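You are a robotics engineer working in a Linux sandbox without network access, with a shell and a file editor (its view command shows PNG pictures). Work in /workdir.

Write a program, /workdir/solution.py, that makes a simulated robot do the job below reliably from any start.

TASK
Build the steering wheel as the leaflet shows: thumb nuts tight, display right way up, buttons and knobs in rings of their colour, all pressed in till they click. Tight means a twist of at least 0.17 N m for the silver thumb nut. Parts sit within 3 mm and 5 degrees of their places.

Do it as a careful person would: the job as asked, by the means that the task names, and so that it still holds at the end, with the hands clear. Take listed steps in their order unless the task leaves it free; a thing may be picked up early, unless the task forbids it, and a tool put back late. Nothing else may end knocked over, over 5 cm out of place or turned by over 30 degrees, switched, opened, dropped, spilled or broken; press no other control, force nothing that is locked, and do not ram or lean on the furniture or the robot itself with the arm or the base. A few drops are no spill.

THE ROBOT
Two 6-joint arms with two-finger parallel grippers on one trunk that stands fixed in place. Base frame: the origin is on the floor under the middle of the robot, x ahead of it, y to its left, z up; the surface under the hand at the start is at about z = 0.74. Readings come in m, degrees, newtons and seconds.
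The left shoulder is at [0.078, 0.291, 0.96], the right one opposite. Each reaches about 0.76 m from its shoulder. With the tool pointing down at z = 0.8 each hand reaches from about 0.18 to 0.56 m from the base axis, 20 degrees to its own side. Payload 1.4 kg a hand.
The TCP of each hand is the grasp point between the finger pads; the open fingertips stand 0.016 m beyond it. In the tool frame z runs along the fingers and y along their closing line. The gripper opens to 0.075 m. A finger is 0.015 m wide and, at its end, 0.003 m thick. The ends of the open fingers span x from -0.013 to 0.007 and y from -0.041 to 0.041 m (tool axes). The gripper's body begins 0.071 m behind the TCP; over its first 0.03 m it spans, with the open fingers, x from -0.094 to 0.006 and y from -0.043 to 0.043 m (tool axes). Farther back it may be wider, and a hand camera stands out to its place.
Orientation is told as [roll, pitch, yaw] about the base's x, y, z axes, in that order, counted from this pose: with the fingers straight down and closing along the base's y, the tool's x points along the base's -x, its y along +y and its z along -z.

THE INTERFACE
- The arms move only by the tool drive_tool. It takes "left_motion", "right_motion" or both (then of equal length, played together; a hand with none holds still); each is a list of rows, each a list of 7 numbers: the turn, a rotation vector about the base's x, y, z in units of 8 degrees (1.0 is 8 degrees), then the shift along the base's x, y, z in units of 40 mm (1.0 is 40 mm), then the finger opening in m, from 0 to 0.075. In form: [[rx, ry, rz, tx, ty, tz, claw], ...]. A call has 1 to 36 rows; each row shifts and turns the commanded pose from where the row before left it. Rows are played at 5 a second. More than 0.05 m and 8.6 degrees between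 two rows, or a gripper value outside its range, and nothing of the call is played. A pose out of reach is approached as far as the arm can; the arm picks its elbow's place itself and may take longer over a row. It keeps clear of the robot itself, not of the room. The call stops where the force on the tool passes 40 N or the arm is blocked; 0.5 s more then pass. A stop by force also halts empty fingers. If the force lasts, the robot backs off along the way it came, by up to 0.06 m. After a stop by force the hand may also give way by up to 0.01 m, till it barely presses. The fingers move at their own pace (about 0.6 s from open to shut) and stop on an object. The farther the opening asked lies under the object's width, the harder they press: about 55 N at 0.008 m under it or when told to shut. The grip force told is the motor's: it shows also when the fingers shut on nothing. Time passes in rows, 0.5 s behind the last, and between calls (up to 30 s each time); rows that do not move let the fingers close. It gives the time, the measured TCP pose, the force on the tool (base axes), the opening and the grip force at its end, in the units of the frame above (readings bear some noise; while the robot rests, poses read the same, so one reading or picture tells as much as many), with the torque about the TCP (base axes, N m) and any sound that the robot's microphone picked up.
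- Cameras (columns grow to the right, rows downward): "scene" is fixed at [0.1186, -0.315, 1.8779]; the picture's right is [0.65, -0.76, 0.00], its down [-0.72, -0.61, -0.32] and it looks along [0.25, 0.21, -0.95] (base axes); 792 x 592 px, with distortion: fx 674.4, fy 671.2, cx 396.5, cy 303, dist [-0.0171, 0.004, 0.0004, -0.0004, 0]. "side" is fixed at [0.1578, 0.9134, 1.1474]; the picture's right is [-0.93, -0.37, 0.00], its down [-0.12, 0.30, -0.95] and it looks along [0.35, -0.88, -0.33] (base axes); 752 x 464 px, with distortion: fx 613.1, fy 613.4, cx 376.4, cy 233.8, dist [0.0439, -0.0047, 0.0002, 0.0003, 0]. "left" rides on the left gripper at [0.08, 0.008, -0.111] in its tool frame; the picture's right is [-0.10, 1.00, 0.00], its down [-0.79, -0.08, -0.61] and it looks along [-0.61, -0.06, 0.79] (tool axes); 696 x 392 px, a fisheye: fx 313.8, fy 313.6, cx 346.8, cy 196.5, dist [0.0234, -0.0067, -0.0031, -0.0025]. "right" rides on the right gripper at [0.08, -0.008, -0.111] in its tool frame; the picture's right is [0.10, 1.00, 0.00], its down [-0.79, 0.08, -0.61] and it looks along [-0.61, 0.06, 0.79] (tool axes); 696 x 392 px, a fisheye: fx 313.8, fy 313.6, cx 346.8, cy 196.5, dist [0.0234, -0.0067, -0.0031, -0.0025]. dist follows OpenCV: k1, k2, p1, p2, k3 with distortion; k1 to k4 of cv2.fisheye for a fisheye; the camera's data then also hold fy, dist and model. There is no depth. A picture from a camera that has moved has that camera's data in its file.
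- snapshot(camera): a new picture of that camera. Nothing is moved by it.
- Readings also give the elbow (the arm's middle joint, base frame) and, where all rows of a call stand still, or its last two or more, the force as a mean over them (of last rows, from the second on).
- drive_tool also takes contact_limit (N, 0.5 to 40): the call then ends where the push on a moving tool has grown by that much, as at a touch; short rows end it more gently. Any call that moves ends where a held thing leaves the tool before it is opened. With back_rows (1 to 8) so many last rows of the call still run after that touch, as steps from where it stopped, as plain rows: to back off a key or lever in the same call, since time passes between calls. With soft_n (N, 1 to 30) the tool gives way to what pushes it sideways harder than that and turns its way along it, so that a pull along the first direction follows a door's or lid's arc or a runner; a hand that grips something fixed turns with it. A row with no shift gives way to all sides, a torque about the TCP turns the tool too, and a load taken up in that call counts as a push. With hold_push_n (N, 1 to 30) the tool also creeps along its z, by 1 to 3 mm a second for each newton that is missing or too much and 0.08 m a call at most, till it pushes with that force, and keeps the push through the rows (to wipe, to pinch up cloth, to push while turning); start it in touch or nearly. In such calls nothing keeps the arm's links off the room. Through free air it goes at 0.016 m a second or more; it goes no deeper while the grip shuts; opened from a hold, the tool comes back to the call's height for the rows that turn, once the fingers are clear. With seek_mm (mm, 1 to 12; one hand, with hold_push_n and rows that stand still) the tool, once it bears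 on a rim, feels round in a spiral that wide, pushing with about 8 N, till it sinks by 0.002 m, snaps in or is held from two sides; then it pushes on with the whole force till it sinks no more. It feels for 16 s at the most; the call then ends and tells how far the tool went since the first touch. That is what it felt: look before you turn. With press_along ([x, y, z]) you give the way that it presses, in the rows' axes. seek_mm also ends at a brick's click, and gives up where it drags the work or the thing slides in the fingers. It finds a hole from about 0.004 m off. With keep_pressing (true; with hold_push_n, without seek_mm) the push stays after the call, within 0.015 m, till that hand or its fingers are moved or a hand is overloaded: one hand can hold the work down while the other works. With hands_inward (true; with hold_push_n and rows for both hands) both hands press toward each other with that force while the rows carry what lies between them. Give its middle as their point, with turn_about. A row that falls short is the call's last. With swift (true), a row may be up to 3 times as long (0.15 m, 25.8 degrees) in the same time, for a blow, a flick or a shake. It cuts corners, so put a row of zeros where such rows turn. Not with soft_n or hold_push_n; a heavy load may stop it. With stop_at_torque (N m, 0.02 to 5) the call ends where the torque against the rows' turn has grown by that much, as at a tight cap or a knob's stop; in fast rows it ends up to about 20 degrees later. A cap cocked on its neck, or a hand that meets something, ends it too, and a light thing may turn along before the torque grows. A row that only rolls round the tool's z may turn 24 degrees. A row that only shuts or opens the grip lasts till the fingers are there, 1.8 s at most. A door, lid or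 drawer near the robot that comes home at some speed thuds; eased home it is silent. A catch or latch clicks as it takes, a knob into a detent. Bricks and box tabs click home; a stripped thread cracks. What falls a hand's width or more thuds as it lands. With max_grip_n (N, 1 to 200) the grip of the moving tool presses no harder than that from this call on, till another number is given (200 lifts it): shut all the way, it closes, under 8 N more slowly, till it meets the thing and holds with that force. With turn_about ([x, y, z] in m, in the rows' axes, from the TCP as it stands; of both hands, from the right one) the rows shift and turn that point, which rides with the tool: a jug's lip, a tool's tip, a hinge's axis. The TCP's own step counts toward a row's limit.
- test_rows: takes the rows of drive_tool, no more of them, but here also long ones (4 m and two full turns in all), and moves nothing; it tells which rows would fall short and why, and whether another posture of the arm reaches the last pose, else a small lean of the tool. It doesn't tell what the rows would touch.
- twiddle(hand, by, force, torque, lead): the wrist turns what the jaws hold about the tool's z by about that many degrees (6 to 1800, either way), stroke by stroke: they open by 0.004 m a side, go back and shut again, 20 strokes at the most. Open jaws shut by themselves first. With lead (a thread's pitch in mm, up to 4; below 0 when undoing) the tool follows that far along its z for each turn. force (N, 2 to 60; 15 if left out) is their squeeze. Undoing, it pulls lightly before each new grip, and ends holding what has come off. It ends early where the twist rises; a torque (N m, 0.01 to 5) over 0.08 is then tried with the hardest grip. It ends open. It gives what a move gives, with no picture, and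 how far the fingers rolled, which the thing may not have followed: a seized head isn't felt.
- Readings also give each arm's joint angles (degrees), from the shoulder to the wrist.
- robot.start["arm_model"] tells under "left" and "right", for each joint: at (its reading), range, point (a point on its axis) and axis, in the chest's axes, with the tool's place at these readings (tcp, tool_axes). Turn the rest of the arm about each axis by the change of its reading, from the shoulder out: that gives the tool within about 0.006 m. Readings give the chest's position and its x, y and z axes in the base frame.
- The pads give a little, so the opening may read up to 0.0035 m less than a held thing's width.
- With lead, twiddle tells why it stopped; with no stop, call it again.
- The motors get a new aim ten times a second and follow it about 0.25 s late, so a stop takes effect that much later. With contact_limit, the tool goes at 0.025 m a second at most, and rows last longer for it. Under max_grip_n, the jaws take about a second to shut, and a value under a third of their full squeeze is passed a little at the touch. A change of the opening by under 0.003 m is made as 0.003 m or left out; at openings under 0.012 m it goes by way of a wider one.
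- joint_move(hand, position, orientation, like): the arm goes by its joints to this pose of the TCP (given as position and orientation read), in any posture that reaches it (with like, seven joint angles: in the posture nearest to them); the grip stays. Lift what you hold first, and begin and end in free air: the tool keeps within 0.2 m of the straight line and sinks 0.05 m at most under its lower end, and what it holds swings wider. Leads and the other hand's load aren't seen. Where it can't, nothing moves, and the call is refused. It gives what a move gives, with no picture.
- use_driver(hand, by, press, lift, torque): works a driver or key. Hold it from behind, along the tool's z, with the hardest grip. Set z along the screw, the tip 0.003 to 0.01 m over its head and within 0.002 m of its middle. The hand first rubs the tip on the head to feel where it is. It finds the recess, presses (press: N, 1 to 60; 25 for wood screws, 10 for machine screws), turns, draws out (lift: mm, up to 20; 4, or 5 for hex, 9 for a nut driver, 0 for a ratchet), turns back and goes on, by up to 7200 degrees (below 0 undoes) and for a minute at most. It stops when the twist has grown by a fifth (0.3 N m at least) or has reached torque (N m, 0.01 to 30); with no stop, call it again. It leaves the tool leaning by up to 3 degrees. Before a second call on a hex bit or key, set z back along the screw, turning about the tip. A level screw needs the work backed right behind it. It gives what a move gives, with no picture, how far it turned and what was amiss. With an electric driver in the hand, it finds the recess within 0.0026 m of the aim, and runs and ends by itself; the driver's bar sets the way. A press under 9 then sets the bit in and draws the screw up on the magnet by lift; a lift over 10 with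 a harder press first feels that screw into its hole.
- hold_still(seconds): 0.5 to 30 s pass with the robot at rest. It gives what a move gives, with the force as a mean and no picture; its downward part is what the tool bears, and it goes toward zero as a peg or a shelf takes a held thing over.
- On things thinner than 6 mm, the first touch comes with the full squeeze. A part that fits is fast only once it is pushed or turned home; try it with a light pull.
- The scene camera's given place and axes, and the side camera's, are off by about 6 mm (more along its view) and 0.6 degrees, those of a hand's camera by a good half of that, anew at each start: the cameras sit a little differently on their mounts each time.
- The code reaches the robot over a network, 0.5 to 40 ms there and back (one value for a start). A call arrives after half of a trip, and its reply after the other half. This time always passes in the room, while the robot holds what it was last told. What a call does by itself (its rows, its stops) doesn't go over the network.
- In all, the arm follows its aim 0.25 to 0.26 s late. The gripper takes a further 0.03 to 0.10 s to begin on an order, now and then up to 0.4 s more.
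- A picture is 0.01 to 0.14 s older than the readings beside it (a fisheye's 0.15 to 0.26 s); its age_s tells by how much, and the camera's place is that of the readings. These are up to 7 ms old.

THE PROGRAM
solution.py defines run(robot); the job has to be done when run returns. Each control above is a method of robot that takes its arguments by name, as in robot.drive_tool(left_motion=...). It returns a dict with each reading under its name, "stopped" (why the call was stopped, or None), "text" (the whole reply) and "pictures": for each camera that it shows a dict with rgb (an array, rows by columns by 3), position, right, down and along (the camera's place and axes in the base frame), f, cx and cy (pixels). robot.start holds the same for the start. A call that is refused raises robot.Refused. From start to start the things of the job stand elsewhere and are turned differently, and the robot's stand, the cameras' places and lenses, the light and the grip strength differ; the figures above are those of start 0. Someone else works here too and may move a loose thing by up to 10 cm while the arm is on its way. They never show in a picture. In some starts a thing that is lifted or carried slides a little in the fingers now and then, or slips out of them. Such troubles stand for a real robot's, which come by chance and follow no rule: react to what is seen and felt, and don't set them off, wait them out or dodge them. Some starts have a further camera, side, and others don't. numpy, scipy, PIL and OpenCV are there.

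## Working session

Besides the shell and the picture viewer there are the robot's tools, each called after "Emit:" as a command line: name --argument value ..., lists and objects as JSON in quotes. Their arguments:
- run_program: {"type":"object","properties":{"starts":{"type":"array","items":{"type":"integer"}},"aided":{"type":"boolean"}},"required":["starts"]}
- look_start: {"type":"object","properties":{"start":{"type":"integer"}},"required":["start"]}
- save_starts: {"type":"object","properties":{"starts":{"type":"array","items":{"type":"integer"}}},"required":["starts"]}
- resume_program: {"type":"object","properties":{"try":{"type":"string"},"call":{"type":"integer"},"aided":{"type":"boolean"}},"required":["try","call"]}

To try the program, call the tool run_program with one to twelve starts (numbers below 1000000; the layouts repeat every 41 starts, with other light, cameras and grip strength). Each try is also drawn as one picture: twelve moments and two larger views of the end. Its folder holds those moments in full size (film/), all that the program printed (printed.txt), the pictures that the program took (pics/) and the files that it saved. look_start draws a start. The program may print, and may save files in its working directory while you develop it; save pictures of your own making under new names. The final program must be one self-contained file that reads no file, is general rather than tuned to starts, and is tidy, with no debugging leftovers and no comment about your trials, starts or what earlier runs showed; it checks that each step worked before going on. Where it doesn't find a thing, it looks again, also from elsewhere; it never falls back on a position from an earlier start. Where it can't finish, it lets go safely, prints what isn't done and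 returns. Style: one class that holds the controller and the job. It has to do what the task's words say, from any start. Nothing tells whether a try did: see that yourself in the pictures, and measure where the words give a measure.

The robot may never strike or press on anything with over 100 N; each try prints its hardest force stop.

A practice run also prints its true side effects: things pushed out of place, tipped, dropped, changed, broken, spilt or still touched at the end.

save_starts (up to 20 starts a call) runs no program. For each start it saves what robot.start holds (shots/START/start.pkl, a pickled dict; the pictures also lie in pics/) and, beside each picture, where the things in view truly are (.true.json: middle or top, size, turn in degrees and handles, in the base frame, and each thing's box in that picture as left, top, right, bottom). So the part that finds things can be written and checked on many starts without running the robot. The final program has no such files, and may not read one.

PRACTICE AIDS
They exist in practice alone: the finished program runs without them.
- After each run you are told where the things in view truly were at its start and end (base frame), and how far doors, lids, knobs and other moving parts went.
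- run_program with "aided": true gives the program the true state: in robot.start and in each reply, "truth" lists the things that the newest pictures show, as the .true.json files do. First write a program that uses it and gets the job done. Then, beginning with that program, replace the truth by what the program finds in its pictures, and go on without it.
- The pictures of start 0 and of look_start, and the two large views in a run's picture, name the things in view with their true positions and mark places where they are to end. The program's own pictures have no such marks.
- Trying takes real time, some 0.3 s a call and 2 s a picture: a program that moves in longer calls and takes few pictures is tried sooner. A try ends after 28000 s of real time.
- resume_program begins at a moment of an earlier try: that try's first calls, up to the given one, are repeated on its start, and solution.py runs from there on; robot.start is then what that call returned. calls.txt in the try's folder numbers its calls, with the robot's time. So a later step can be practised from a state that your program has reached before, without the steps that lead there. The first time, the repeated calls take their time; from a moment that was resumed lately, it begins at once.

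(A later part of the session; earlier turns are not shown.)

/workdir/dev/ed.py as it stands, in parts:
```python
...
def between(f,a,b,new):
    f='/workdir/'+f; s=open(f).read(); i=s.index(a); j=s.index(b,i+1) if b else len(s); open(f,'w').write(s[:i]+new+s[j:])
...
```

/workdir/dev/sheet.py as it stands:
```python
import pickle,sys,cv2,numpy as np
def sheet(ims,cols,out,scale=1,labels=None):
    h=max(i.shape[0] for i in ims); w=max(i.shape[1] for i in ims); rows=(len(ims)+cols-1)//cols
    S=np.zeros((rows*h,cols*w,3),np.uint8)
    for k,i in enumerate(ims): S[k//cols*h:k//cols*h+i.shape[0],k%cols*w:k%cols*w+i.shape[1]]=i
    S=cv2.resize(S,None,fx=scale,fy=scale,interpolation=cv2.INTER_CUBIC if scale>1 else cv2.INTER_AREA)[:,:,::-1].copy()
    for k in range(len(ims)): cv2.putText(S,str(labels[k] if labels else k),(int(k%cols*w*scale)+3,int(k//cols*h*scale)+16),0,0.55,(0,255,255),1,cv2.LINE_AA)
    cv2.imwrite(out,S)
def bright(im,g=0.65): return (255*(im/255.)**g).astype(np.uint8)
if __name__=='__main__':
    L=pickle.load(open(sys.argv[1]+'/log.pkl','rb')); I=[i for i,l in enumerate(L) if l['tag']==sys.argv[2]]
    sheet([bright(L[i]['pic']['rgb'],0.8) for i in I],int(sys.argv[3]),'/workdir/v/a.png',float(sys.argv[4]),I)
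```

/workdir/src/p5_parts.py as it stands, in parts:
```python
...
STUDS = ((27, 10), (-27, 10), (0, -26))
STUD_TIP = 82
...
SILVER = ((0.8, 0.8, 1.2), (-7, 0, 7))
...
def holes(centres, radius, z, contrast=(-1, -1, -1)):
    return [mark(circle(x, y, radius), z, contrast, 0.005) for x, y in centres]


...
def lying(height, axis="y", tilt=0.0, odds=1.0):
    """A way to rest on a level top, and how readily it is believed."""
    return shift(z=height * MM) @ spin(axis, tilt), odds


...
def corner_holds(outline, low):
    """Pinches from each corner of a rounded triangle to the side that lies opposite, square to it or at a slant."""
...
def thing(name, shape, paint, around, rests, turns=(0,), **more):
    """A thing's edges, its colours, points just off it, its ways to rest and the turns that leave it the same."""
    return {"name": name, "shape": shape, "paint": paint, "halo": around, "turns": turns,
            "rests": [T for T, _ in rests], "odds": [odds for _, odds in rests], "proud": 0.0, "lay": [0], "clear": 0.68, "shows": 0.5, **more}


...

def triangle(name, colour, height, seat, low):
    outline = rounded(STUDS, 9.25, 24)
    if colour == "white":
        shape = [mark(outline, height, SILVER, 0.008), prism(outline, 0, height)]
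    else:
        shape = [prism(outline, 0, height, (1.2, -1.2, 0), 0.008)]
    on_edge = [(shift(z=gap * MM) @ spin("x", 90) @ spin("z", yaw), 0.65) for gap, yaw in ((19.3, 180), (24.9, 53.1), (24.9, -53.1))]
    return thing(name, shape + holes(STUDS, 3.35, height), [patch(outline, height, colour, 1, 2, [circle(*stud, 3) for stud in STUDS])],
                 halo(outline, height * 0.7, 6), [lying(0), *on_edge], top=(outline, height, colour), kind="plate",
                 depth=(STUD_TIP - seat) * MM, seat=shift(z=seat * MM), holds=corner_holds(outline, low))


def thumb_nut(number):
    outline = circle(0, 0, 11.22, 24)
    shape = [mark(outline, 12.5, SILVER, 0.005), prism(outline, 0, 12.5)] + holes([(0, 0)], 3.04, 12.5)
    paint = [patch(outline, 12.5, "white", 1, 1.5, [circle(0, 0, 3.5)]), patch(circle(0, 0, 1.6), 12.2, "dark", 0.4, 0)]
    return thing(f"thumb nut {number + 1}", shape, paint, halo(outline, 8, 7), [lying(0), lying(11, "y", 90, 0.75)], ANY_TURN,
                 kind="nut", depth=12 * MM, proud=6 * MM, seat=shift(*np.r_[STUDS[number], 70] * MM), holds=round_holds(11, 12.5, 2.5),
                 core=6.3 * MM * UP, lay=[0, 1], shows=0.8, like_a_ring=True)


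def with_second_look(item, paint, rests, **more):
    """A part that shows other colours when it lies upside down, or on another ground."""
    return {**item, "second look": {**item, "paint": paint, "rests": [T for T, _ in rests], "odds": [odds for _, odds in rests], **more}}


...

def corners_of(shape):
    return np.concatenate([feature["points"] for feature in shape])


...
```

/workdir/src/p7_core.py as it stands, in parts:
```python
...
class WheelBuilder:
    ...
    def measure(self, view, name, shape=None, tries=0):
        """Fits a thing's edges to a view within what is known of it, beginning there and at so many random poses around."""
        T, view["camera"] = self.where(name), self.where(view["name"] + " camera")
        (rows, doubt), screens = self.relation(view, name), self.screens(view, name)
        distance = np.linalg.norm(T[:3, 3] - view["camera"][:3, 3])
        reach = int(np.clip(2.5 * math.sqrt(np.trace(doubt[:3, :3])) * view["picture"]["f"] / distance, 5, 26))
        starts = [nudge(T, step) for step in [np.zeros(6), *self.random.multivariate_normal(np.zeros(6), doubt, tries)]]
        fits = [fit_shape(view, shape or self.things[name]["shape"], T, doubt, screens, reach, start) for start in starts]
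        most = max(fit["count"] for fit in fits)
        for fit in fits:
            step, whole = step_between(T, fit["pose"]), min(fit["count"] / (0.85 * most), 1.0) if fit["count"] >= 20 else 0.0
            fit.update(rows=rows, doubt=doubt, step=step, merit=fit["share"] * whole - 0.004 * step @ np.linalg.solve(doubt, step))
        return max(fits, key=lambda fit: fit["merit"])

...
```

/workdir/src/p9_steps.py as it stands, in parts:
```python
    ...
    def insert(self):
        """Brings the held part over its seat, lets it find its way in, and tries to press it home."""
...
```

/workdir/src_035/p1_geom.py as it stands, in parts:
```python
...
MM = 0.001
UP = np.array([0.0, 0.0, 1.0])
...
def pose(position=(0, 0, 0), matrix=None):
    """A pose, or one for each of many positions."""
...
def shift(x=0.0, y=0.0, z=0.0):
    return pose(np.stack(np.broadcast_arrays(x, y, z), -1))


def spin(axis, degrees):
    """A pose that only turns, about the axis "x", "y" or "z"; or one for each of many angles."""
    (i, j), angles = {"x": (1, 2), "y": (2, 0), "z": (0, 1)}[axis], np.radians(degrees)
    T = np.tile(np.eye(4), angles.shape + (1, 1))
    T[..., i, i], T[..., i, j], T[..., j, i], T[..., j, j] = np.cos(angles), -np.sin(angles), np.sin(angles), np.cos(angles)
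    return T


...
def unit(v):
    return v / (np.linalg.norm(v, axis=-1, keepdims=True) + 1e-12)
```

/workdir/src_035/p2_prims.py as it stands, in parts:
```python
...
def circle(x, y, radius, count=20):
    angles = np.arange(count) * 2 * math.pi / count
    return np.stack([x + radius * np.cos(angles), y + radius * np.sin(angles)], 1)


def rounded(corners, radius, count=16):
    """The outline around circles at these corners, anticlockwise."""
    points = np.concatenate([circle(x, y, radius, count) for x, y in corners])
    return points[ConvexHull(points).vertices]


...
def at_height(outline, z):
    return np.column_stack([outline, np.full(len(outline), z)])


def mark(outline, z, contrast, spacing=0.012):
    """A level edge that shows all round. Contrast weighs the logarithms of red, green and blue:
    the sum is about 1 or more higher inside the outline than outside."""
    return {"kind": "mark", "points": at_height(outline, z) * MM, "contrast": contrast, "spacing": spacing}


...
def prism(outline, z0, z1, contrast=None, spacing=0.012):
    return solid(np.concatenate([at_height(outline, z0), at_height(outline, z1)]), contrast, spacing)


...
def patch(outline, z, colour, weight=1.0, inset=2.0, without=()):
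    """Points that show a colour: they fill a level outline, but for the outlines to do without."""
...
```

```bash
cd /workdir && grep -n "TROUBLE\|====" runs/035_start84/log.txt | sed -n 1,80p | cut -c1-140; grep -n "look_at_work\|seek\|TROUBLE" runs/035_start89/log.txt | cut -c1-150 | grep -B14 "does not show" | head -40
```

```text
27:[3] ==== left grip aside t7
100:[63] ==== right grip aside t144
131:[87] ==== paddle bar  t185
176:[120] ==== spacer  t241
207:[143] ==== spacer  t288
252:[175] ==== wheel plate  t334
322:[226] ==== clamp plate  t420
367:[265] ==== thumb nut 1  t479
485:[367] ==== thumb nut 2  t788
604:[466] TROUBLE in tighten the thumb nut 2 is not tight
607:[467] ==== thumb nut 3  t1101
722:[566] ==== thumb nut 2  t1402
744:[585] ==== white button  t1430
775:[608] ==== white button  t1482
829:[643] ==== blue button  t1547
879:[680] ==== yellow button  t1611
930:[713] ==== orange button  t1667
959:[736] ==== orange button  t1718
1008:[769] ==== red button  t1772
1059:[804] ==== green button  t1832
1082:[823] TROUBLE in drive the green button slipped out of the fingers
1085:[824] ==== green button  t1879
1192:[898] TROUBLE in insert the seat of the green button does not show
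1207:[908] ==== green button  t2060
1366:[1012] ==== purple knob  t2255
1438:[1063] ==== gold knob  t2338
1487:[1100] ==== display  t2392
1516:[1126] ==== display  t2441
1544:[1148] ==== display  t2481
1572:[1170] ==== display  t2526
1600:[1193] ==== display  t2579
1628:[1217] ==== display  t2624
1704:[1280] ==== left grip  t2726
1735:[1301] ==== left grip  t2766
1788:[1341] ==== right grip  t2825
127:[95]   look_at_work -> (array([-5.4,  1.6, 85.6]), 'tilt 1.3')
131:[97]   look_at_work -> (array([-1.6,  1.7, 66.7]), 'tilt 0.6')
135:[99]   look_at_work -> (array([-1.7,  1.6, 51.8]), 'tilt 0.6')
146:[108]   look_at_work -> (array([ 0.9, -0.5,  0.8]), 'tilt 1.0')
175:[129]   look_at_work -> (array([-3.6, -2.8, 74.8]), 'tilt 1.0')
179:[132]   look_at_work -> (array([-1.7, -1. , 59.4]), 'tilt 0.8')
183:[135]   look_at_work -> (array([-2.7, -0. , 44. ]), 'tilt 0.7')
190:[140]   look_at_work -> (array([ 0.9,  0.6, -0.5]), 'tilt 0.4')
220:[163]   look_at_work -> (array([-1.5,  6.5, 66.2]), 'tilt 1.0')
224:[166]   look_at_work -> (array([-2.7,  5.7, 42.8]), 'tilt 1.7')
228:[169]   look_at_work -> (array([ 0.4,  2.6, 32.6]), 'tilt 0.9')
239:[178]   look_at_work -> (array([ 1.1, -0.1, -0.1]), 'tilt 0.3')
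264:[196] TROUBLE in approach the clamp plate does not show under the fingers
--
782:[596]   look_at_work -> (array([-1. ,  1.2, 23.9]), 'tilt 1.9')
791:[603]   look_at_work -> (array([-0.1,  0.1,  1.9]), 'tilt 0.8')
857:[650]   look_at_work -> (array([-4.2, -4.2, 85.5]), 'tilt 1.9')
861:[652]   look_at_work -> (array([-2.1, -1.6, 47.9]), 'tilt 1.0')
865:[654]   look_at_work -> (array([-1.1, -0.6, 20.6]), 'tilt 0.6')
871:[658]   look_at_work -> (array([ 1.1,  1.8, 10.5]), 'tilt 1.3')
873:[659]     d r n2 t1409 [ 607 -164  824   62   65   -6] e95 {'hold_push_n': 8, 'seek_mm': 5} F [-2.  -1.2  8.5] tz -0.02 w16.5 g52   {'went since t
876:[660]   look_at_work -> (array([ 1.1, -2.3,  9.1]), 'tilt 29.5')
882:[663]   look_at_work -> (array([-16.9,  -4.8,  45.9]), 'tilt 33.3')
886:[665]   look_at_work -> (array([-8.8, -3.2, 41.2]), 'tilt 2.8')
890:[667]   look_at_work -> (array([-9.2, -2. , 40.2]), 'tilt 3.6')
898:[673]   look_at_work -> (array([-10.3,  -3.5,  54.9]), 'tilt 2.4')
902:[675]   look_at_work -> (array([-1.8, -3.2, 47. ]), 'tilt 0.6')
906:[677]   look_at_work -> (array([-1.3, -3.7, 43.7]), 'tilt 1.0')
908:[677] TROUBLE in insert the seat of the orange button does not show
```

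```bash
cd /workdir && cat dev/ins.py; cat dev/t2.py; cat dev/bel.py; cat dev/L
```

```text
import re,glob,sys
for f in sorted(glob.glob(f'/workdir/runs/{sys.argv[1]}_start*/log.txt')):
    s=f.split('start')[1].split('/')[0]; cur=None; out=[]
    for l in open(f):
        m=re.match(r'\[(\d+)\] ==== (.*?) (aside)? ?t\d+',l)
        if m:
            if cur and len(cur)>1: out.append(cur)
            cur=[f'{m[1]} {m[2]}:'] if re.search(sys.argv[2],m[2]) else None
        if cur is None: continue
        if 'height_over_seat' in l: cur.append(l.split()[-1])
        elif 'seek_mm' in l: cur.append('seek')
        elif l.strip().endswith('press'): cur.append('P')
        elif 'press_home' in l: cur.append('HOME')
        elif l.strip().endswith('release') and len(cur)>1: cur.append('rel')
        elif 'seen_at_seat' in l:
            m=re.search(r'array\(\[(.*?)\]',l); cur.append('seen'+(','.join(x.strip() for x in m[1].split(',')[:3]) if m else 'NO'))
        elif 'TROUBLE' in l: cur.append('TROUBLE')
        elif 'check_over' in l: out.append(cur); cur=None; continue
        if 'HEARD' in l: cur.append(l.split('HEARD')[1].split()[0].upper())
    if cur and len(cur)>1: out.append(cur)
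    for c in out:
        if len(c)>2: print(s,' '.join(c))
from bel import *
import sys
run,s,a,z,name=sys.argv[1],int(sys.argv[2]),int(sys.argv[3]),int(sys.argv[4]),sys.argv[5]
P=np.array([float(x) for x in sys.argv[6].split(',')])/1e3
ims=[]
for n in sorted(picmap(rundir(run,s))):
    if not a<=n<=z: continue
    b,v,d=load(run,s,n); b.known=set(b.known)-{name}; item=b.things[name]; b.lost={name}
    px=to_pixels(v['picture'],carry(inverse(v['camera']),P))
    if not in_picture(v['picture'],px): continue
    c=b.candidates(v,item)
    print(n,d['name'][0],' | '.join('%s%d %.2f p%.2f e%.2f %s'%('r' if o['item'] is item else 'B',o['rest'],o['score'],o['paint'],o['share'],'TRUE t%.0f z%.0f'%(math.degrees(math.acos(min(1,o['pose'][2,2]))),o['pose'][2,3]*1e3) if np.linalg.norm(carry(o['pose'],middle_of(item))-P)<.02 else tuple((centre_of(o)*1e3).round().astype(int).tolist())) for o in sorted(c,key=lambda o:-o['score'])[:3]))
    k=int(sys.argv[7]) if len(sys.argv)>7 else 80
    im=cv2.getRectSubPix(v['picture']['rgb'],(k,k),tuple(map(float,px))); im=cv2.resize((255*(im/255.)**.7).astype(np.uint8),(240,240),interpolation=cv2.INTER_CUBIC); cv2.putText(im,str(n),(4,14),0,.5,(255,255,0)); ims.append(im)
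save(ims,6)
from core import *
import os,functools
PARTS=make_parts(); FIX=make_fixtures()
@functools.lru_cache(None)
def picmap(d):
    a=sorted(int(os.path.basename(f)[1:5]) for f in glob.glob(d+'/s[0-9]*.pkl'))
    b=sorted((int(os.path.basename(f).split('_')[0]),f) for f in glob.glob(d+'/pics/*.png') if not os.path.basename(f).startswith('000_'))
    return dict(zip(a,[f for _,f in b[len(b)-len(a):]]))
def rundir(run,s): return glob.glob(f'/workdir/runs/*{run}_start{s}')[0]
def raw(run,s,n): return cv2.imread(picmap(rundir(run,s))[n])[:,:,::-1].copy()
def load(run,s,n):
    d=pickle.load(open(f'{rundir(run,s)}/s{n:04d}.pkl','rb')); b=WheelBuilder.__new__(WheelBuilder); b.__dict__.update(d['belief']); b.reading=d['reading']
    b.parts,b.fixtures=PARTS,FIX; b.things={p['name']:p for p in FIX+PARTS}; b.spread=d['spread'].astype(float); b.random=np.random.default_rng(0); b.held=None; b.brought=getattr(b,'brought',set()); b.false_places=[]; b.lost=getattr(b,'lost',set()); b.failed_holds={n:[] for n in b.things}; b.overturned=set(); b.misfits=set()
    for h in HANDS:
        if h+' stand' not in b.value: b.slot=dict(b.slot); b.believe(h+' stand',np.zeros(6),STAND); b.value[h+' stand']=np.r_[-b.stand(h),0,0,0]
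    d['picture']['rgb']=raw(run,s,n)
    v={**make_view(d['picture'],b.where(d['name']+' camera'),b.own_solids(d['name'])),'name':d['name']}
    return b,v,d
def rect(v,T,x0,x1,y0,y1,k=3):
    X,Y=np.meshgrid(np.arange(x0,x1,1/k),np.arange(y1,y0,-1/k))
    P=carry(T,np.stack([X,Y,0*X],-1)*MM); px=to_pixels(v['picture'],carry(inverse(v['camera']),P))
    return cv2.remap(v['picture']['rgb'],px[...,0].astype(np.float32),px[...,1].astype(np.float32),cv2.INTER_CUBIC)
def grid(im,x0,x1,y0,y1,k=3,step=20):
    im=im.copy()
    for x in range(int(np.ceil(x0/step))*step,x1,step): cv2.line(im,(int((x-x0)*k),0),(int((x-x0)*k),8),(255,255,0)); cv2.putText(im,str(x),(int((x-x0)*k)-10,20),0,.35,(255,255,0))
    for y in range(int(np.ceil(y0/step))*step,y1,step): cv2.line(im,(0,int((y1-y)*k)),(8,int((y1-y)*k)),(255,255,0)); cv2.putText(im,str(y),(10,int((y1-y)*k)+4),0,.35,(255,255,0))
    return im
def save(ims,cols=3):
    h=max(i.shape[0] for i in ims); w=max(i.shape[1] for i in ims); ims=[np.pad(i,((0,h-i.shape[0]),(0,w-i.shape[1]),(0,0))) for i in ims]; cols=min(cols,len(ims))
    ims+=[0*ims[0]]*(-len(ims)%cols); cv2.imwrite('/workdir/v/a.png',np.vstack([np.hstack(ims[i:i+cols]) for i in range(0,len(ims),cols)])[:,:,::-1])
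def crop(im,x0,y0,x1,y1,z,g=.6): return cv2.resize((255*(im[y0:y1,x0:x1]/255.)**g).astype(np.uint8),None,fx=z,fy=z,interpolation=cv2.INTER_CUBIC)
#!/bin/bash
# L run start from to [width]: lines of a log
awk -v a=$3 -v b=$4 '{n=substr($1,2,length($1)-2)+0} n>=a && n<=b' /workdir/runs/*$1_start$2/log.txt | sed 's/  */ /g; s/\[ /[/g; s/ \]/]/g; s/np.float64//g; s/array//g' | cut -c1-${5:-190}
```

```bash
cd /workdir && dev/L 035 84 870 915 170 | grep -v "    see\b" | head -90
```

```text
[870] see r green button ok 0.67/0.77 n137 [-0.1 -0.6 0.2 -1.1 0.2 -0.1] sd [0.2 0.7 0.3 0.9 0.5 1.5] | true [645 -110 852] y-51 t11 bel-true [2.3 9.7 1.2] y74 t4
[870] see r wheel plate ok 0.66/0.63 n275 [-1.1 2.4 0.6 0.2 0. 0.3] sd [2.2 2.1 2.8 0.2 0.5 0.3] | true [598 4 800] y-90 t0 bel-true [2.6 2.9 -0.3] y-90 t1
[870] look_at_work -> (([-3.7, -11.7, 49.8]), 'tilt 3.6')
[871] d r n9 t1983 [650 -107 841 75 68 -1] e51 {'contact_limit': 15} F [-3. -0.1 0.3] tz -0.03 w16.8 g55 
[873] see r green button ok 0.65/0.70 n137 [-0.1 -0.1 0.1 -0.6 0.3 -0.1] sd [0.2 0.7 0.3 0.9 0.5 1.5] | true [650 -105 828] y-51 t9 bel-true [2.8 7.7 -0.4] y74 t2
[873] see r wheel plate NO 0.00 n0 [0. 0. 0. 0. 0. 0.] sd [2.3 2.2 2.9 0.2 0.5 0.3] | true [598 4 800] y-90 t0 bel-true [2.6 2.9 -0.3] y-90 t1
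[873] look_at_work -> (([1.1, -6.3, 24.6]), 'tilt 2.1')
[874] d r n7 t1987 [649 -106 835 75 69 -1] e52 {'contact_limit': 15} F [-0.4 -1. 0.5] tz 0.0 w16.8 g54 
[875] d r n5 t1989 [648 -106 831 75 69 -1] e52 {'contact_limit': 15} F [0.7 0.3 -0.5] tz -0.01 w16.8 g55 
[876] d r n9 t1991 [648 -104 827 76 70 -1] e53 {'hold_push_n': 3} F [-2. -0.9 3.1] tz 0.02 w16.8 g54 
[877] d r n6 t1993 [648 -104 827 76 71 -1] e53 {'hold_push_n': 3} F [-3. -1.2 4.] tz 0.0 w16.8 g55 
[879] see r green button ok 0.47/0.62 n95 [0. -0.2 0.2 -0.2 0. -0.] sd [0.2 0.7 0.3 0.9 0.5 1.5] | true [648 -100 815] y-50 t6 bel-true [2.4 7. -1.4] y76 t1
[879] see r wheel plate NO 0.00 n0 [0. 0. 0. 0. 0. 0.] sd [4.2 4.1 5.6 0.4 1. 0.6] | true [598 4 800] y-90 t0 bel-true [2.6 2.9 -0.3] y-90 t1
[879] look_at_work -> (([-1.3, -1.9, 10.6]), 'tilt 0.6')
[879] height_over_seat -> 10.3
[880] d r n2 t2012 [653 -105 822 79 74 -3] e49 {'hold_push_n': 8, 'seek_mm': 7} F [0.2 -0.5 8.3] tz 0.02 w16.8 g55 {'went since the first tou': [0.0011, 0.0056, -0.0021]}
[882] see r green button NO 0.32/0.48 n73 [-0.2 -0.4 0.6 -0.5 0. 0.] sd [0.2 0.7 0.3 1. 0.5 1.4] | true [650 -97 814] y-42 t21 bel-true [4.9 3.3 -4.2] y79 t5
[882] see r wheel plate NO 0.00 n0 [0. 0. 0. 0. 0. 0.] sd [4.3 4.4 5.6 0.4 1. 0.6] | true [598 4 800] y-90 t0 bel-true [2.6 2.9 -0.3] y-90 t1
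[882] look_at_work -> (([3.2, -2.6, 6.9]), 'tilt 5.2')
[882] height_over_seat -> 6.8
[882] press 
[883] d r n3 t2015 [652 -106 820 80 75 -3] e50 F [-0.3 4.5 13.7] tz -0.03 w16.8 g55 
[884] d r n3 t2016 [650 -106 818 80 76 -3] e50 F [-0.4 3.4 20.3] tz -0.08 w16.8 g54 
[885] d r n3 t2017 [649 -106 815 80 76 -2] e49 F [-2.1 1.9 23.9] tz -0.03 w16.8 g55 
[886] d r n3 t2018 [647 -106 808 80 76 -1] e50 F [-1.4 1.9 28.] tz -0.03 w16.8 g56 
[887] d r n3 t2020 [647 -106 805 80 76 -1] e48 F [-4.8 1. 35.2] tz -0.03 w16.8 g55 
[888] d r n8 t2022 [651 -105 820 80 76 -3] e49 F [3.7 6.3 12.5] tz -0.01 w16.8 g54 
[890] see r green button NO 0.38/0.40 n61 [-0.2 -0.5 0.8 -0.3 0. 0.] sd [0.2 0.7 0.3 1. 0.5 1.4] | true [650 -97 814] y-41 t19 bel-true [3.5 3.5 -5.6] y80 t7
[890] see r wheel plate NO 0.00 n0 [0. 0. 0. 0. 0. 0.] sd [4.7 4.5 6.3 0.4 1.2 0.7] | true [598 4 800] y-90 t0 bel-true [2.6 2.9 -0.3] y-90 t1
[890] look_at_work -> (([1.8, -2.4, 5.4]), 'tilt 6.7')
[890] height_over_seat -> 5.2
[891] d r n6 t2025 [652 -108 824 79 74 -3] e50 {'hold_push_n': 2} F [3.8 7.2 8.3] tz 0.05 w16.8 g55 
[892] d r n15 t2029 [646 -124 862 75 68 2] e47 F [0.6 1.2 -1.1] tz 0.0 w16.8 g55 
[894] see r green button ok WIDE 0.47/0.68 n145 [-0.4 -1.8 1.7 -21.6 6. 1.2] sd [1.3 3.9 4. 8.7 3.7 2.6] | true [643 -120 848] y-45 t28 bel-true [5.1 4.9 2.] y76 t24
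[894] see r wheel plate NO 0.30/0.31 n271 [3. -0.2 -1.5 -0. -1.2 0.3] sd [3.8 3.6 4.9 0.4 0.9 0.5] | true [598 4 800] y-90 t0 bel-true [2.6 2.9 -0.3] y-90 t1
[894] look_at_work -> (([-3.6, -24.2, 47.]), 'tilt 24.3')
[895] d r n21 t2036 [648 -115 863 73 89 1] e71 {'contact_limit': 15} F [-2.6 0. 1.7] tz 0.0 w16.8 g55 
[896] see r green button ok 0.51/0.54 n144 [-0.3 -1.1 -0.7 -0.6 -0.3 -0.2] sd [0.6 2.3 1.4 2. 0.8 2.2] | true [645 -107 853] y-49 t7 bel-true [5. 3.5 1.5] y73 t4
[896] see r wheel plate NO 0.00 n0 [0. 0. 0. 0. 0. 0.] sd [3.7 3.6 4. 0.2 0.8 0.6] | true [598 4 800] y-90 t0 bel-true [2.6 2.9 -0.3] y-90 t1
[896] look_at_work -> (([-1.7, -12.5, 51.6]), 'tilt 4.0')
[897] d r n9 t2039 [646 -114 856 75 91 3] e68 {'contact_limit': 15} F [1.1 -2.1 2.1] tz -0.12 w16.8 g55 row 6: TOUCH 
[898] see r green button ok 0.50/0.53 n145 [-0.1 -0.2 -0.1 -0.2 0.1 0.7] sd [0.5 2. 1.3 1.8 0.6 2.1] | true [644 -109 846] y-48 t6 bel-true [4.4 6.9 2.] y76 t4
[898] see r wheel plate NO 0.00 n0 [0. 0. 0. 0. 0. 0.] sd [3.7 3.5 4.2 0.2 0.8 0.6] | true [598 4 800] y-90 t0 bel-true [2.6 2.9 -0.3] y-90 t1
[898] look_at_work -> (([-3.3, -11.1, 45.]), 'tilt 3.8')
[898] distrust 
[898] TROUBLE in insert the seat of the green button does not show
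[898] recover 
[899] d r n6 t2041 [647 -114 892 75 91 3] e69 F [2.8 0. -1.] tz 0.0 w16.8 g55 
[899] plan_load -> sqTrue w16.8 place [382 -306 749 60 90] tool [387 -298 761 60 3 -1]
[899] lay_down 
[900] d r n21 t2048 [387 -297 793 60 3 -1] e114 F [-0.4 0.8 0.8] tz -0.01 w16.8 g55 
[901] see r green button ok 0.95 n151 [-0.4 -1.3 1.9 -1.1 0.2 0.] sd [0.5 1.1 1.8 1.8 2. 0.4] | true [383 -307 783] y-28 t92 bel-true [-0.9 2.1 -0.3] y-90 t91
[902] d r n8 t2050 [387 -298 773 60 4 -1] e115 {'contact_limit': 15} F [-0.7 0. 0.5] tz 0.0 w16.8 g55 
[903] d r n8 t2052 [387 -298 766 60 4 -1] e116 {'hold_push_n': 3} F [-0.1 0.2 0.8] tz 0.0 w16.8 g55 
[904] d r n6 t2054 [387 -298 761 60 4 -1] e116 {'hold_push_n': 3} F [-0.2 0.3 1.] tz 0.0 w16.8 g55 
[905] d r n6 t2056 [386 -298 759 60 4 -1] e116 {'hold_push_n': 3} F [-0.9 0.6 5.1] tz -0.01 w16.8 g55 
[906] d r n6 t2057 [387 -298 759 60 4 -1] e116 {'hold_push_n': 3} F [0.4 0.6 5.] tz 0.0 w16.8 g56 
[906] release 
[907] d r n1 t2058 [386 -298 759 60 4 -1] e116 F [0.7 0.3 0.6] tz -0.05 w27.7 g0 
[908] d r n6 t2060 [386 -297 796 60 4 -1] e114 F [-0.2 -0.8 -0.5] tz -0.02 w27.7 g0 
[908] ==== green button t2060
[908] plan -> right cost 0.41 tool [390 -293 756 60 -32 0] rel pitch 58 w18.0 seat
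[909] d r n14 t2064 [424 -78 823 32 60 -1] e143 F [-0.2 0. 1.9] tz 0.04 w74.5 g0 
[910] see r right fingers ok 0.69/0.69 n325 [0.1 -0. 0.1 0. 0. 0.] sd [0.2 0.1 0.1 0.1 0.1 0.1] 
[910] see r wheel plate NO 0.00 n0 [0. 0. 0. 0. 0. 0.] sd [5.7 6.2 14.4 1.3 1.7 1.] | true [598 4 800] y-90 t0 bel-true [2.6 2.9 -0.3] y-90 t1
[911] d r n7 t2066 [473 -46 815 32 60 0] e128 F [-0.5 0.2 1.1] tz 0.0 w74.5 g0 
[912] see r right fingers ok 0.70/0.70 n325 [0. -0. 0.1 0. -0. 0.] sd [0.2 0.1 0.1 0.1 0.1 0.1] 
[912] see r wheel plate NO 0.00 n0 [0. 0. 0. 0. 0. 0.] sd [5.6 6. 12.7 1.3 1.7 1.] | true [598 4 800] y-90 t0 bel-true [2.6 2.9 -0.3] y-90 t1
[913] d r n7 t2069 [442 -68 822 32 60 0] e138 F [0.6 -0.1 1.8] tz 0.01 w74.5 g0 
[914] see r right fingers ok 0.70/0.70 n325 [0. -0. 0. 0. 0. 0.] sd [0.2 0.1 0.1 0.1 0.1 0.1] 
[914] see r wheel plate NO 0.00 n0 [0. 0. 0. 0. 0. 0.] sd [5.7 6.3 13.9 1.3 1.8 1.] | true [598 4 800] y-90 t0 bel-true [2.6 2.9 -0.3] y-90 t1
[915] d r n8 t2072 [483 -15 814 17 60 0] e120 F [0.3 -0.1 1.9] tz -0.01 w74.5 g0 
```

```bash
cd /workdir && python dev/ins.py 035 "button|knob|display|grip" | cut -c1-150 | awk '{print}' | grep -v "SNAP rel seen[^ ]*$" | head -90
```

```text
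82 595 orange button: 11.0 seek 0.9 P -0.7 rel seen-0.9,0.6,1.6 HOME P SNAP seen0.,-0.,0.3
83 480 white button: 12.5 seek 6.1 P 6.5 16.1 seek 16.0 16.4 seek 16.9 17.5 seek 18.1 TROUBLE TROUBLE TROUBLE TROUBLE TROUBLE TROUBLE TROUBLE rel
83 800 green button: 1.6 P -0.2 rel seen0.2,0.4,1.2 HOME P SNAP seen0.1,0.2,-0.3
83 851 white button: 13.9 seek 13.4 -0.9 P -7.8 rel seen-0.1,-0.9,-1.9 HOME P seen-0.4,-1.7,-2.6 TROUBLE
83 934 white button: HOME P seenNO seenNO seenNO TROUBLE
83 1057 gold knob: 5.6 seek 5.4 0.6 P -0.1 rel seen0.,0.1,1. HOME P SNAP seen-0.1,-0.2,0.6
84 824 green button: 12.8 seek inf 10.3 seek 6.8 P 5.2 TROUBLE rel
84 908 green button: 11.7 seek inf 10.2 seek -3.1 P -4.3 rel seen-1.6,1.2,0.6 HOME P SNAP seen0.,-0.,0.
84 1217 display: 1.1 P -0.2 rel seen-0.3,-0.6,1.9 HOME P SNAP seen-0.,-0.5,0.6
84 1341 right grip: 8.6 seek 0.2 P -1.0 rel seen0.3,-0.5,3.5 HOME P SNAP seen0.3,-0.3,0.7
85 464 white button: 10.8 seek 7.9 -2.0 P SNAP rel seen-0.1,0.3,12.6 seen0.1,0.,0.3
85 633 orange button: 1.0 P -1.7 rel seenNO seen0.,-0.2,-0.8 HOME P SNAP seen0.,0.,0.2
85 939 right grip: 14.3 seek inf 0.4 P SNAP POP rel seen0.2,-0.2,2.1 HOME P SNAP seen0.8,-0.2,5.2 seen0.4,0.4,0.3
87 546 white button: 0.7 P SNAP POP rel SNAP seen-0.3,-1.4,9. seen-0.1,-0.1,-1.1
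87 840 purple knob: 2.2 P SNAP rel seenNO seen-0.,-0.,0.3
87 1016 right grip: 8.2 seek 1.6 P 1.0 rel seen-0.1,0.2,2.8 HOME P SNAP seen0.4,0.1,0.5
88 499 white button: 1.5 P SNAP POP rel SNAP seen0.1,0.5,11.1 seen-0.1,-0.,0.6
88 561 blue button: 0.5 P SNAP POP -1.9 rel seen0.,-0.2,-0.5 HOME P SNAP seen0.1,-0.1,0.3
88 635 yellow button: 10.2 seek 0.9 P -1.2 rel seen-0.1,-0.1,1.6 HOME P SNAP seen-0.,-0.1,0.5
88 711 orange button: 0.6 P SNAP POP -1.0 rel seen0.2,-0.3,0.2 HOME P SNAP seen0.,-0.,0.5
88 936 display: 7.4 seek 1.4 P 0.2 rel seen-1.1,0.3,1.9 HOME P SNAP seen0.2,0.6,-0.1
89 497 blue button: 1.9 P -0.2 rel seen0.2,-0.6,1.1 HOME P SNAP seen-0.3,0.5,-1.3
89 634 orange button: 10.6 seek 8.4 TROUBLE rel
89 927 display: 7.2 seek 2.6 P 0.9 rel seen-0.6,0.3,1.6 HOME P SNAP seen1.,0.4,-0.6
90 659 orange button: 1.1 P -0.6 rel seen-0.,0.1,1.1 HOME P SNAP seen0.1,-0.2,0.3
90 774 green button: 0.9 P -0.6 rel seen0.2,-0.7,-0. HOME P SNAP seen0.1,-0.2,0.
90 879 purple knob: 2.2 P SNAP rel seenNO seen-0.2,0.,0.3
91 579 yellow button: 0.1 P -2.1 rel seen0.3,0.2,-0.1 HOME P SNAP seen-0.1,-0.1,0.2
91 632 orange button: 1.2 P -0.2 rel seen0.1,-0.4,1. HOME P SNAP seen0.,-0.4,-0.9
91 782 purple knob: THUD TROUBLE
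91 886 display: 1.3 P 0.2 rel seen-1.2,0.2,1.8 HOME P SNAP seen0.8,0.4,-0.6
92 614 yellow button: 9.3 seek 0.9 P SNAP POP rel seen-1.3,-0.8,2.1 HOME P SNAP seen-0.,-0.,0.2
92 735 green button: 11.7 seek -7.6 P inf TROUBLE TROUBLE TROUBLE TROUBLE TROUBLE TROUBLE TROUBLE rel THUD
93 919 gold knob: 6.7 seek 3.2 P 0.2 rel seenNO seen0.7,-0.4,1.8 HOME P seenNO seen-0.2,0.2,5.8 seen1.,1.1,4.9 TROUBLE
93 1079 display: 6.3 seek 2.1 P inf 5.3 seek 5.3 P 4.3 rel seen2.6,-0.5,4. HOME P seenNO seenNO seenNO TROUBLE
```

```bash
cd /workdir/dev && time python t2.py 035 86 129 161 "spacer" 381,175,767 110; cd ..; grep -n "TROUBLE\|====" runs/035_start86/log.txt | head -30 | cut -c1-140
```

```text
130 s r2 0.39 p0.50 e0.54 (807, -248, 764) | r-2 0.38 p0.77 e0.00 (789, -245, 795) | r-2 0.38 p0.77 e0.00 (772, -243, 840)
132 l r0 0.44 p0.55 e0.60 (776, -42, 754) | r0 0.42 p0.54 e0.55 (780, -44, 754) | r0 0.41 p0.53 e0.56 (780, -48, 754)
134 l r0 0.39 p0.45 e0.73 (776, 153, 754) | r-2 0.37 p0.74 e0.00 (655, 146, 810) | r-2 0.37 p0.74 e0.00 (668, 152, 803)
140 s r-2 0.57 p0.78 e0.44 (435, 527, 813) | r-2 0.55 p0.78 e0.39 (437, 541, 795) | r-2 0.52 p0.78 e0.34 (443, 546, 773)
142 l r-2 0.39 p0.78 e0.00 (606, 250, 846) | r-2 0.38 p0.75 e0.00 (669, 209, 808) | r-2 0.37 p0.48 e0.56 (650, 144, 825)
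144 l r-2 0.31 p0.44 e0.42 (382, 598, 778) | r0 0.28 p0.39 e0.42 (399, 624, 754) | r-2 0.28 p0.55 e0.00 TRUE t102 z773
146 l r-2 0.39 p0.45 e0.74 (746, 600, 769) | r-2 0.36 p0.39 e0.82 (748, 606, 770) | r-2 0.31 p0.62 e0.00 TRUE t118 z776
149 r r0 0.44 p0.52 e0.69 (779, 73, 754) | r0 0.40 p0.48 e0.68 (783, 71, 754) | r-2 0.39 p0.78 e0.00 (659, 0, 815)
151 r r-2 0.51 p0.68 e0.49 (741, -140, 767) | r-2 0.37 p0.75 e0.00 (636, -197, 824) | r0 0.37 p0.46 e0.59 (785, -224, 754)
153 r r-2 0.46 p0.65 e0.43 (728, -206, 776) | r-2 0.36 p0.72 e0.00 (663, 30, 813) | r0 0.34 p0.40 e0.69 (793, -223, 754)
156 s r-2 0.54 p0.74 e0.45 (792, -246, 803) | r2 0.38 p0.49 e0.54 (807, -248, 764) | r-2 0.37 p0.74 e0.00 (797, -246, 786)
160 r r-2 0.40 p0.50 e0.62 TRUE t81 z769 | r-2 0.40 p0.79 e0.00 (447, 441, 794) | r-2 0.39 p0.79 e0.00 (465, 456, 789)
27:[3] ==== spacer aside t9
88:[48] ==== paddle bar  t123
133:[82] ==== spacer  t182
163:[108] ==== spacer  t224
187:[127] TROUBLE in drive the spacer slipped out of the fingers
190:[128] ==== spacer  t261
231:[181] TROUBLE in approach the spacer does not show under the fingers
234:[182] ==== spacer  t384
244:[190] TROUBLE in inspect the spacer is not where it was
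247:[191] ==== spacer  t398
274:[234] TROUBLE in inspect the spacer is not where it was
277:[235] ==== spacer  t498
317:[284] TROUBLE in approach the spacer does not show under the fingers
320:[285] ==== spacer  t614
342:[302] TROUBLE in approach the spacer does not show under the fingers
345:[303] ==== spacer  t651
365:[320] TROUBLE in approach the spacer does not show under the fingers
368:[321] ==== spacer  t686
387:[337] TROUBLE in approach the spacer does not show under the fingers
390:[338] ==== spacer  t717
400:[347] TROUBLE in inspect the spacer is not where it was
403:[348] ==== spacer  t737
430:[391] TROUBLE in inspect the spacer is not where it was
real	0m26.173s
user	0m25.716s
sys	0m0.437s
```

View /workdir/v/a.png

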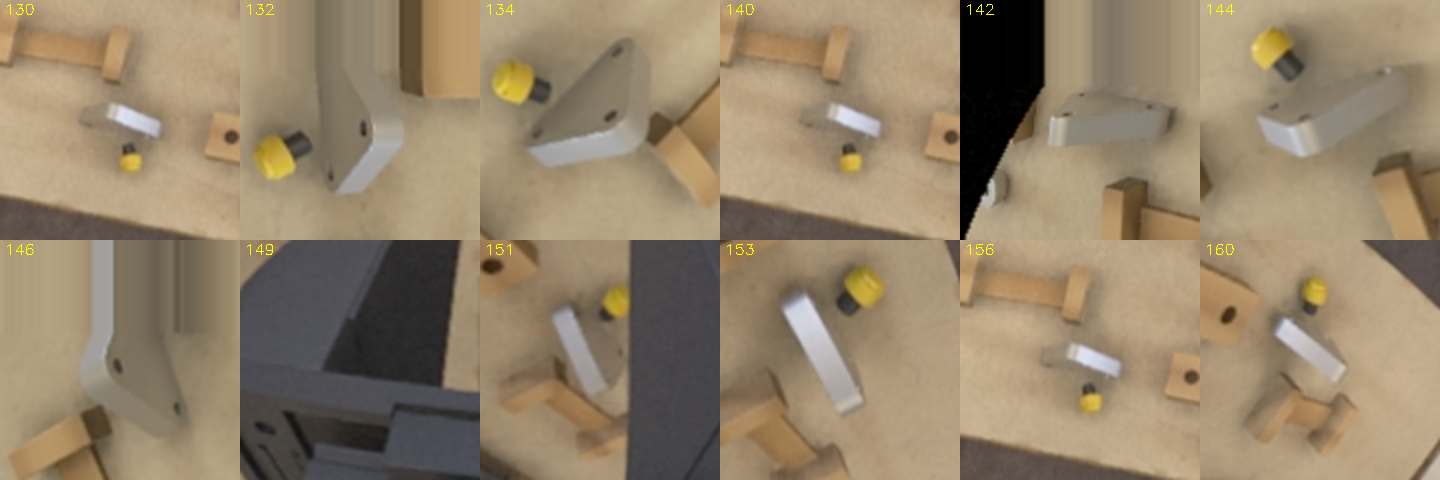

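```bash
cd /workdir && cat src/p2_prims.py
```

```text
# ---------------------------------------------------------------- shapes (given in mm)

def circle(x, y, radius, count=20):
    angles = np.arange(count) * 2 * math.pi / count
    return np.stack([x + radius * np.cos(angles), y + radius * np.sin(angles)], 1)


def rounded(corners, radius, count=16):
    """The outline around circles at these corners, anticlockwise."""
    points = np.concatenate([circle(x, y, radius, count) for x, y in corners])
    return points[ConvexHull(points).vertices]


def rectangle(x0, x1, y0, y1):
    return np.array([(x0, y0), (x1, y0), (x1, y1), (x0, y1)], float)


def mirrored(right_half):
    half = np.array(right_half, float)
    return np.concatenate([half, half[::-1] * (-1, 1)])


def at_height(outline, z):
    return np.column_stack([outline, np.full(len(outline), z)])


def mark(outline, z, contrast, spacing=0.012):
    """A level edge that shows all round. Contrast weighs the logarithms of red, green and blue:
    the sum is about 1 or more higher inside the outline than outside."""
    return {"kind": "mark", "points": at_height(outline, z) * MM, "contrast": contrast, "spacing": spacing}


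def wall(outline, z0, z1, contrast, spacing=0.02):
    """The silhouette of a flat piece of any outline."""
    return {**mark(outline, z1, contrast, spacing), "kind": "wall", "depth": (z1 - z0) * MM}


def solid(points, contrast=None, spacing=0.012):
    """A convex body: it hides what is behind it, and with a contrast its silhouette is an edge."""
    points = np.asarray(points, float) * MM
    planes = np.unique(ConvexHull(points).equations.round(9), axis=0)
    return {"kind": "solid", "points": points, "planes": planes, "contrast": contrast, "spacing": spacing}


def prism(outline, z0, z1, contrast=None, spacing=0.012):
    return solid(np.concatenate([at_height(outline, z0), at_height(outline, z1)]), contrast, spacing)


def moved_planes(T, planes):
    normals = planes[:, :3] @ T[:3, :3].T
    return np.column_stack([normals, planes[:, 3] - normals @ T[:3, 3]])


def moved_shape(T, shape):
    return [{**feature, "points": carry(T, feature["points"]),
             **({"planes": moved_planes(T, feature["planes"])} if "planes" in feature else {})} for feature in shape]


def screens_of(shape, T):
    return [moved_planes(T, feature["planes"]) for feature in shape if feature["kind"] == "solid"]


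def halo(outline, z, gap):
    """Points all round an outline, a gap outside it; several gaps take turns."""
    points, directions = along_loop(at_height(outline, z), cv2.arcLength(outline.astype(np.float32), True) / 60)
    return (points + np.resize(gap, (len(points), 1)) * np.cross(directions, UP)) * MM


def patch(outline, z, colour, weight=1.0, inset=2.0, without=()):
    """Points that show a colour: they fill a level outline, but for the outlines to do without."""
    def depth(polygon, point):
        return cv2.pointPolygonTest(polygon.astype(np.float32), point, True)

    step = math.sqrt(cv2.contourArea(outline.astype(np.float32)) / 50)
    xs, ys = (np.arange(low + (high - low) % step / 2, high, step) for low, high in zip(outline.min(0), outline.max(0)))
    points = [(x, y) for x, y in [*itertools.product(xs, ys), *halo(outline, z, -inset)[::2, :2] / MM]
              if depth(outline, (x, y)) > 0.9 * inset and all(depth(gap, (x, y)) < -inset for gap in without)]
    return at_height(np.array(points), z) * MM, colour, weight


def ball(radius, z):
    """Points spread evenly over a sphere."""
    heights, angles = np.linspace(-0.97, 0.97, 40), 2.4 * np.arange(40)
    rings = np.sqrt(1 - heights ** 2)
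    return (radius * np.stack([rings * np.cos(angles), rings * np.sin(angles), heights], 1) + z * UP) * MM
```

```bash
cd /workdir && cp -r src src_035b && python - <<'E'
import sys; sys.path.insert(0,'dev'); from ed import *
between(P5,'def triangle(','def thumb_nut(','''def triangle(name, colour, height, seat, low):
    """A three-cornered plate. A silver one shows white only where it faces up, for its upright faces mirror the bench."""
    outline, silver = rounded(STUDS, 9.25, 24), colour == "white"
    shape = [mark(outline, height, SILVER, 0.008), prism(outline, 0, height)] if silver else [prism(outline, 0, height, (1.2, -1.2, 0), 0.008)]
    on_edge = [(shift(z=gap * MM) @ spin("x", 90) @ spin("z", yaw), 0.65) for gap, yaw in ((19.3, 180), (24.9, 53.1), (24.9, -53.1))]
    item = thing(name, shape + holes(STUDS, 3.35, height), [patch(outline, height, colour, 1, 2, [circle(*stud, 3) for stud in STUDS])],
                 halo(outline, height * 0.7, 6), [lying(0), *on_edge * (not silver)], top=(outline, height, colour), kind="plate",
                 depth=(STUD_TIP - seat) * MM, seat=shift(z=seat * MM), holds=corner_holds(outline, low))
    if not silver:
        return item
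    corners, rims = at_height(np.array(STUDS), 0), []
    for start, end in zip(corners, np.roll(corners, -1, 0)):
        side = np.array([start, end, end + height * UP, start + height * UP]) + 9.25 * np.cross(unit(end - start), UP)
        rims.append({**shape[0], "points": side * MM})
    return with_second_look(item, [(np.concatenate([halo(outline, z, 0.5) for z in (3, height - 3)]), "paper", 1)],
                            [(T, 1.15) for T, _ in on_edge], shape=shape[1:] + rims,
                            halo=np.concatenate([halo(outline, z, 0)[::2] for z in (-6, height + 6)]))


''')
sub(P5,'''def corners_of(shape):''','''def shape_at(item, T):
    """The edges that a thing shows at a pose."""
    return item.get("second look", item)["shape"] if abs(T[2, 2]) < 0.3 else item["shape"]


def corners_of(shape):''')
sub(P7,'shape or self.things[name]["shape"], T, doubt','shape or shape_at(self.things[name], T), T, doubt')
E
cat dev/core.py | head -20; cd dev; python t2.py 035 86 129 161 "spacer" 381,175,767 110
```

```text
import pickle,sys
import glob
exec(compile(''.join(open(f).read() for f in sorted(glob.glob('/workdir/src/p*.py'))),'src','exec'))
from sheet import sheet,bright
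DOWN=np.diag([-1.,1.,-1.])
def read(r,h): return pose(r[h+'_position'],Rotation.from_euler('xyz',r[h+'_orientation'],degrees=True).as_matrix()@DOWN)
def gripper(w,g=0.0):
    S=[]
    for s in (1,-1):
        h=w*500
        P=[(7,0,16),(-4,0,16),(7,2.5,16),(-4,2.5,16),(7,0,-62),(7,30,-62),(-75,0,-62),(-75,28,-62)]
        S.append(solid([(x,s*(y+h),z) for x,y,z in P]))
    S.append(prism(rectangle(-94,12,-70,70),-90,-56))
    return S
def hview(l,camera=None):
    p=l['pic']; C=told_camera(p); U,_,V=np.linalg.svd(C[:3,:3]); C[:3,:3]=U@V
    if l['cam'] not in HANDS: return make_view(p,C)
    T=read(l['read'],l['cam'])
    if camera is not None: T=camera@inverse(C)@T; C=camera
    return make_view(p,C,screens_of(gripper(l['read'][l['cam']+'_grip_width']),T))
130 s B1 0.39 p0.56 e0.40 (430, 53, 764) | B2 0.39 p0.49 e0.61 (426, 52, 764) | B0 0.39 p0.48 e0.60 (420, 49, 760)
132 l B-2 0.50 p0.55 e0.79 (802, -254, 760) | r0 0.44 p0.55 e0.60 (776, -42, 754) | r0 0.42 p0.54 e0.55 (780, -44, 754)
134 l r0 0.39 p0.45 e0.73 (776, 153, 754) | r-2 0.38 p0.75 e0.00 (639, 150, 819) | r-2 0.37 p0.74 e0.00 (655, 146, 810)
140 s B2 0.39 p0.49 e0.62 (425, 53, 764) | B0 0.39 p0.48 e0.62 (420, 50, 760) | B1 0.39 p0.56 e0.39 (429, 53, 764)
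142 l B1 0.60 p0.66 e0.83 TRUE t90 z765 | B2 0.59 p0.65 e0.83 TRUE t90 z765 | B0 0.48 p0.54 e0.76 TRUE t90 z759
144 l B2 0.52 p0.60 e0.74 TRUE t90 z765 | B1 0.51 p0.59 e0.73 TRUE t90 z765 | B0 0.50 p0.55 e0.81 TRUE t90 z759
146 l r-2 0.45 p0.57 e0.56 (375, 164, 784) | r-2 0.39 p0.45 e0.74 (746, 600, 769) | r-2 0.36 p0.39 e0.82 (748, 606, 770)
149 r B-2 0.46 p0.55 e0.66 (372, -15, 825) | r0 0.44 p0.52 e0.69 (779, 73, 754) | r0 0.40 p0.48 e0.68 (783, 71, 754)
151 r B-2 0.50 p0.57 e0.76 (793, -243, 771) | B1 0.48 p0.64 e0.49 (766, -238, 764) | B2 0.48 p0.65 e0.49 (765, -238, 764)
153 r B1 0.74 p0.79 e0.89 TRUE t90 z765 | B2 0.74 p0.79 e0.88 TRUE t90 z765 | B0 0.70 p0.75 e0.88 TRUE t90 z759
156 s B1 0.40 p0.56 e0.44 (430, 53, 764) | B2 0.39 p0.49 e0.62 (425, 52, 764) | B0 0.39 p0.47 e0.65 (422, 50, 760)
160 r B0 0.76 p0.81 e0.88 TRUE t90 z759 | B0 0.75 p0.79 e0.90 TRUE t90 z759 | B2 0.74 p0.79 e0.87 TRUE t90 z765
```

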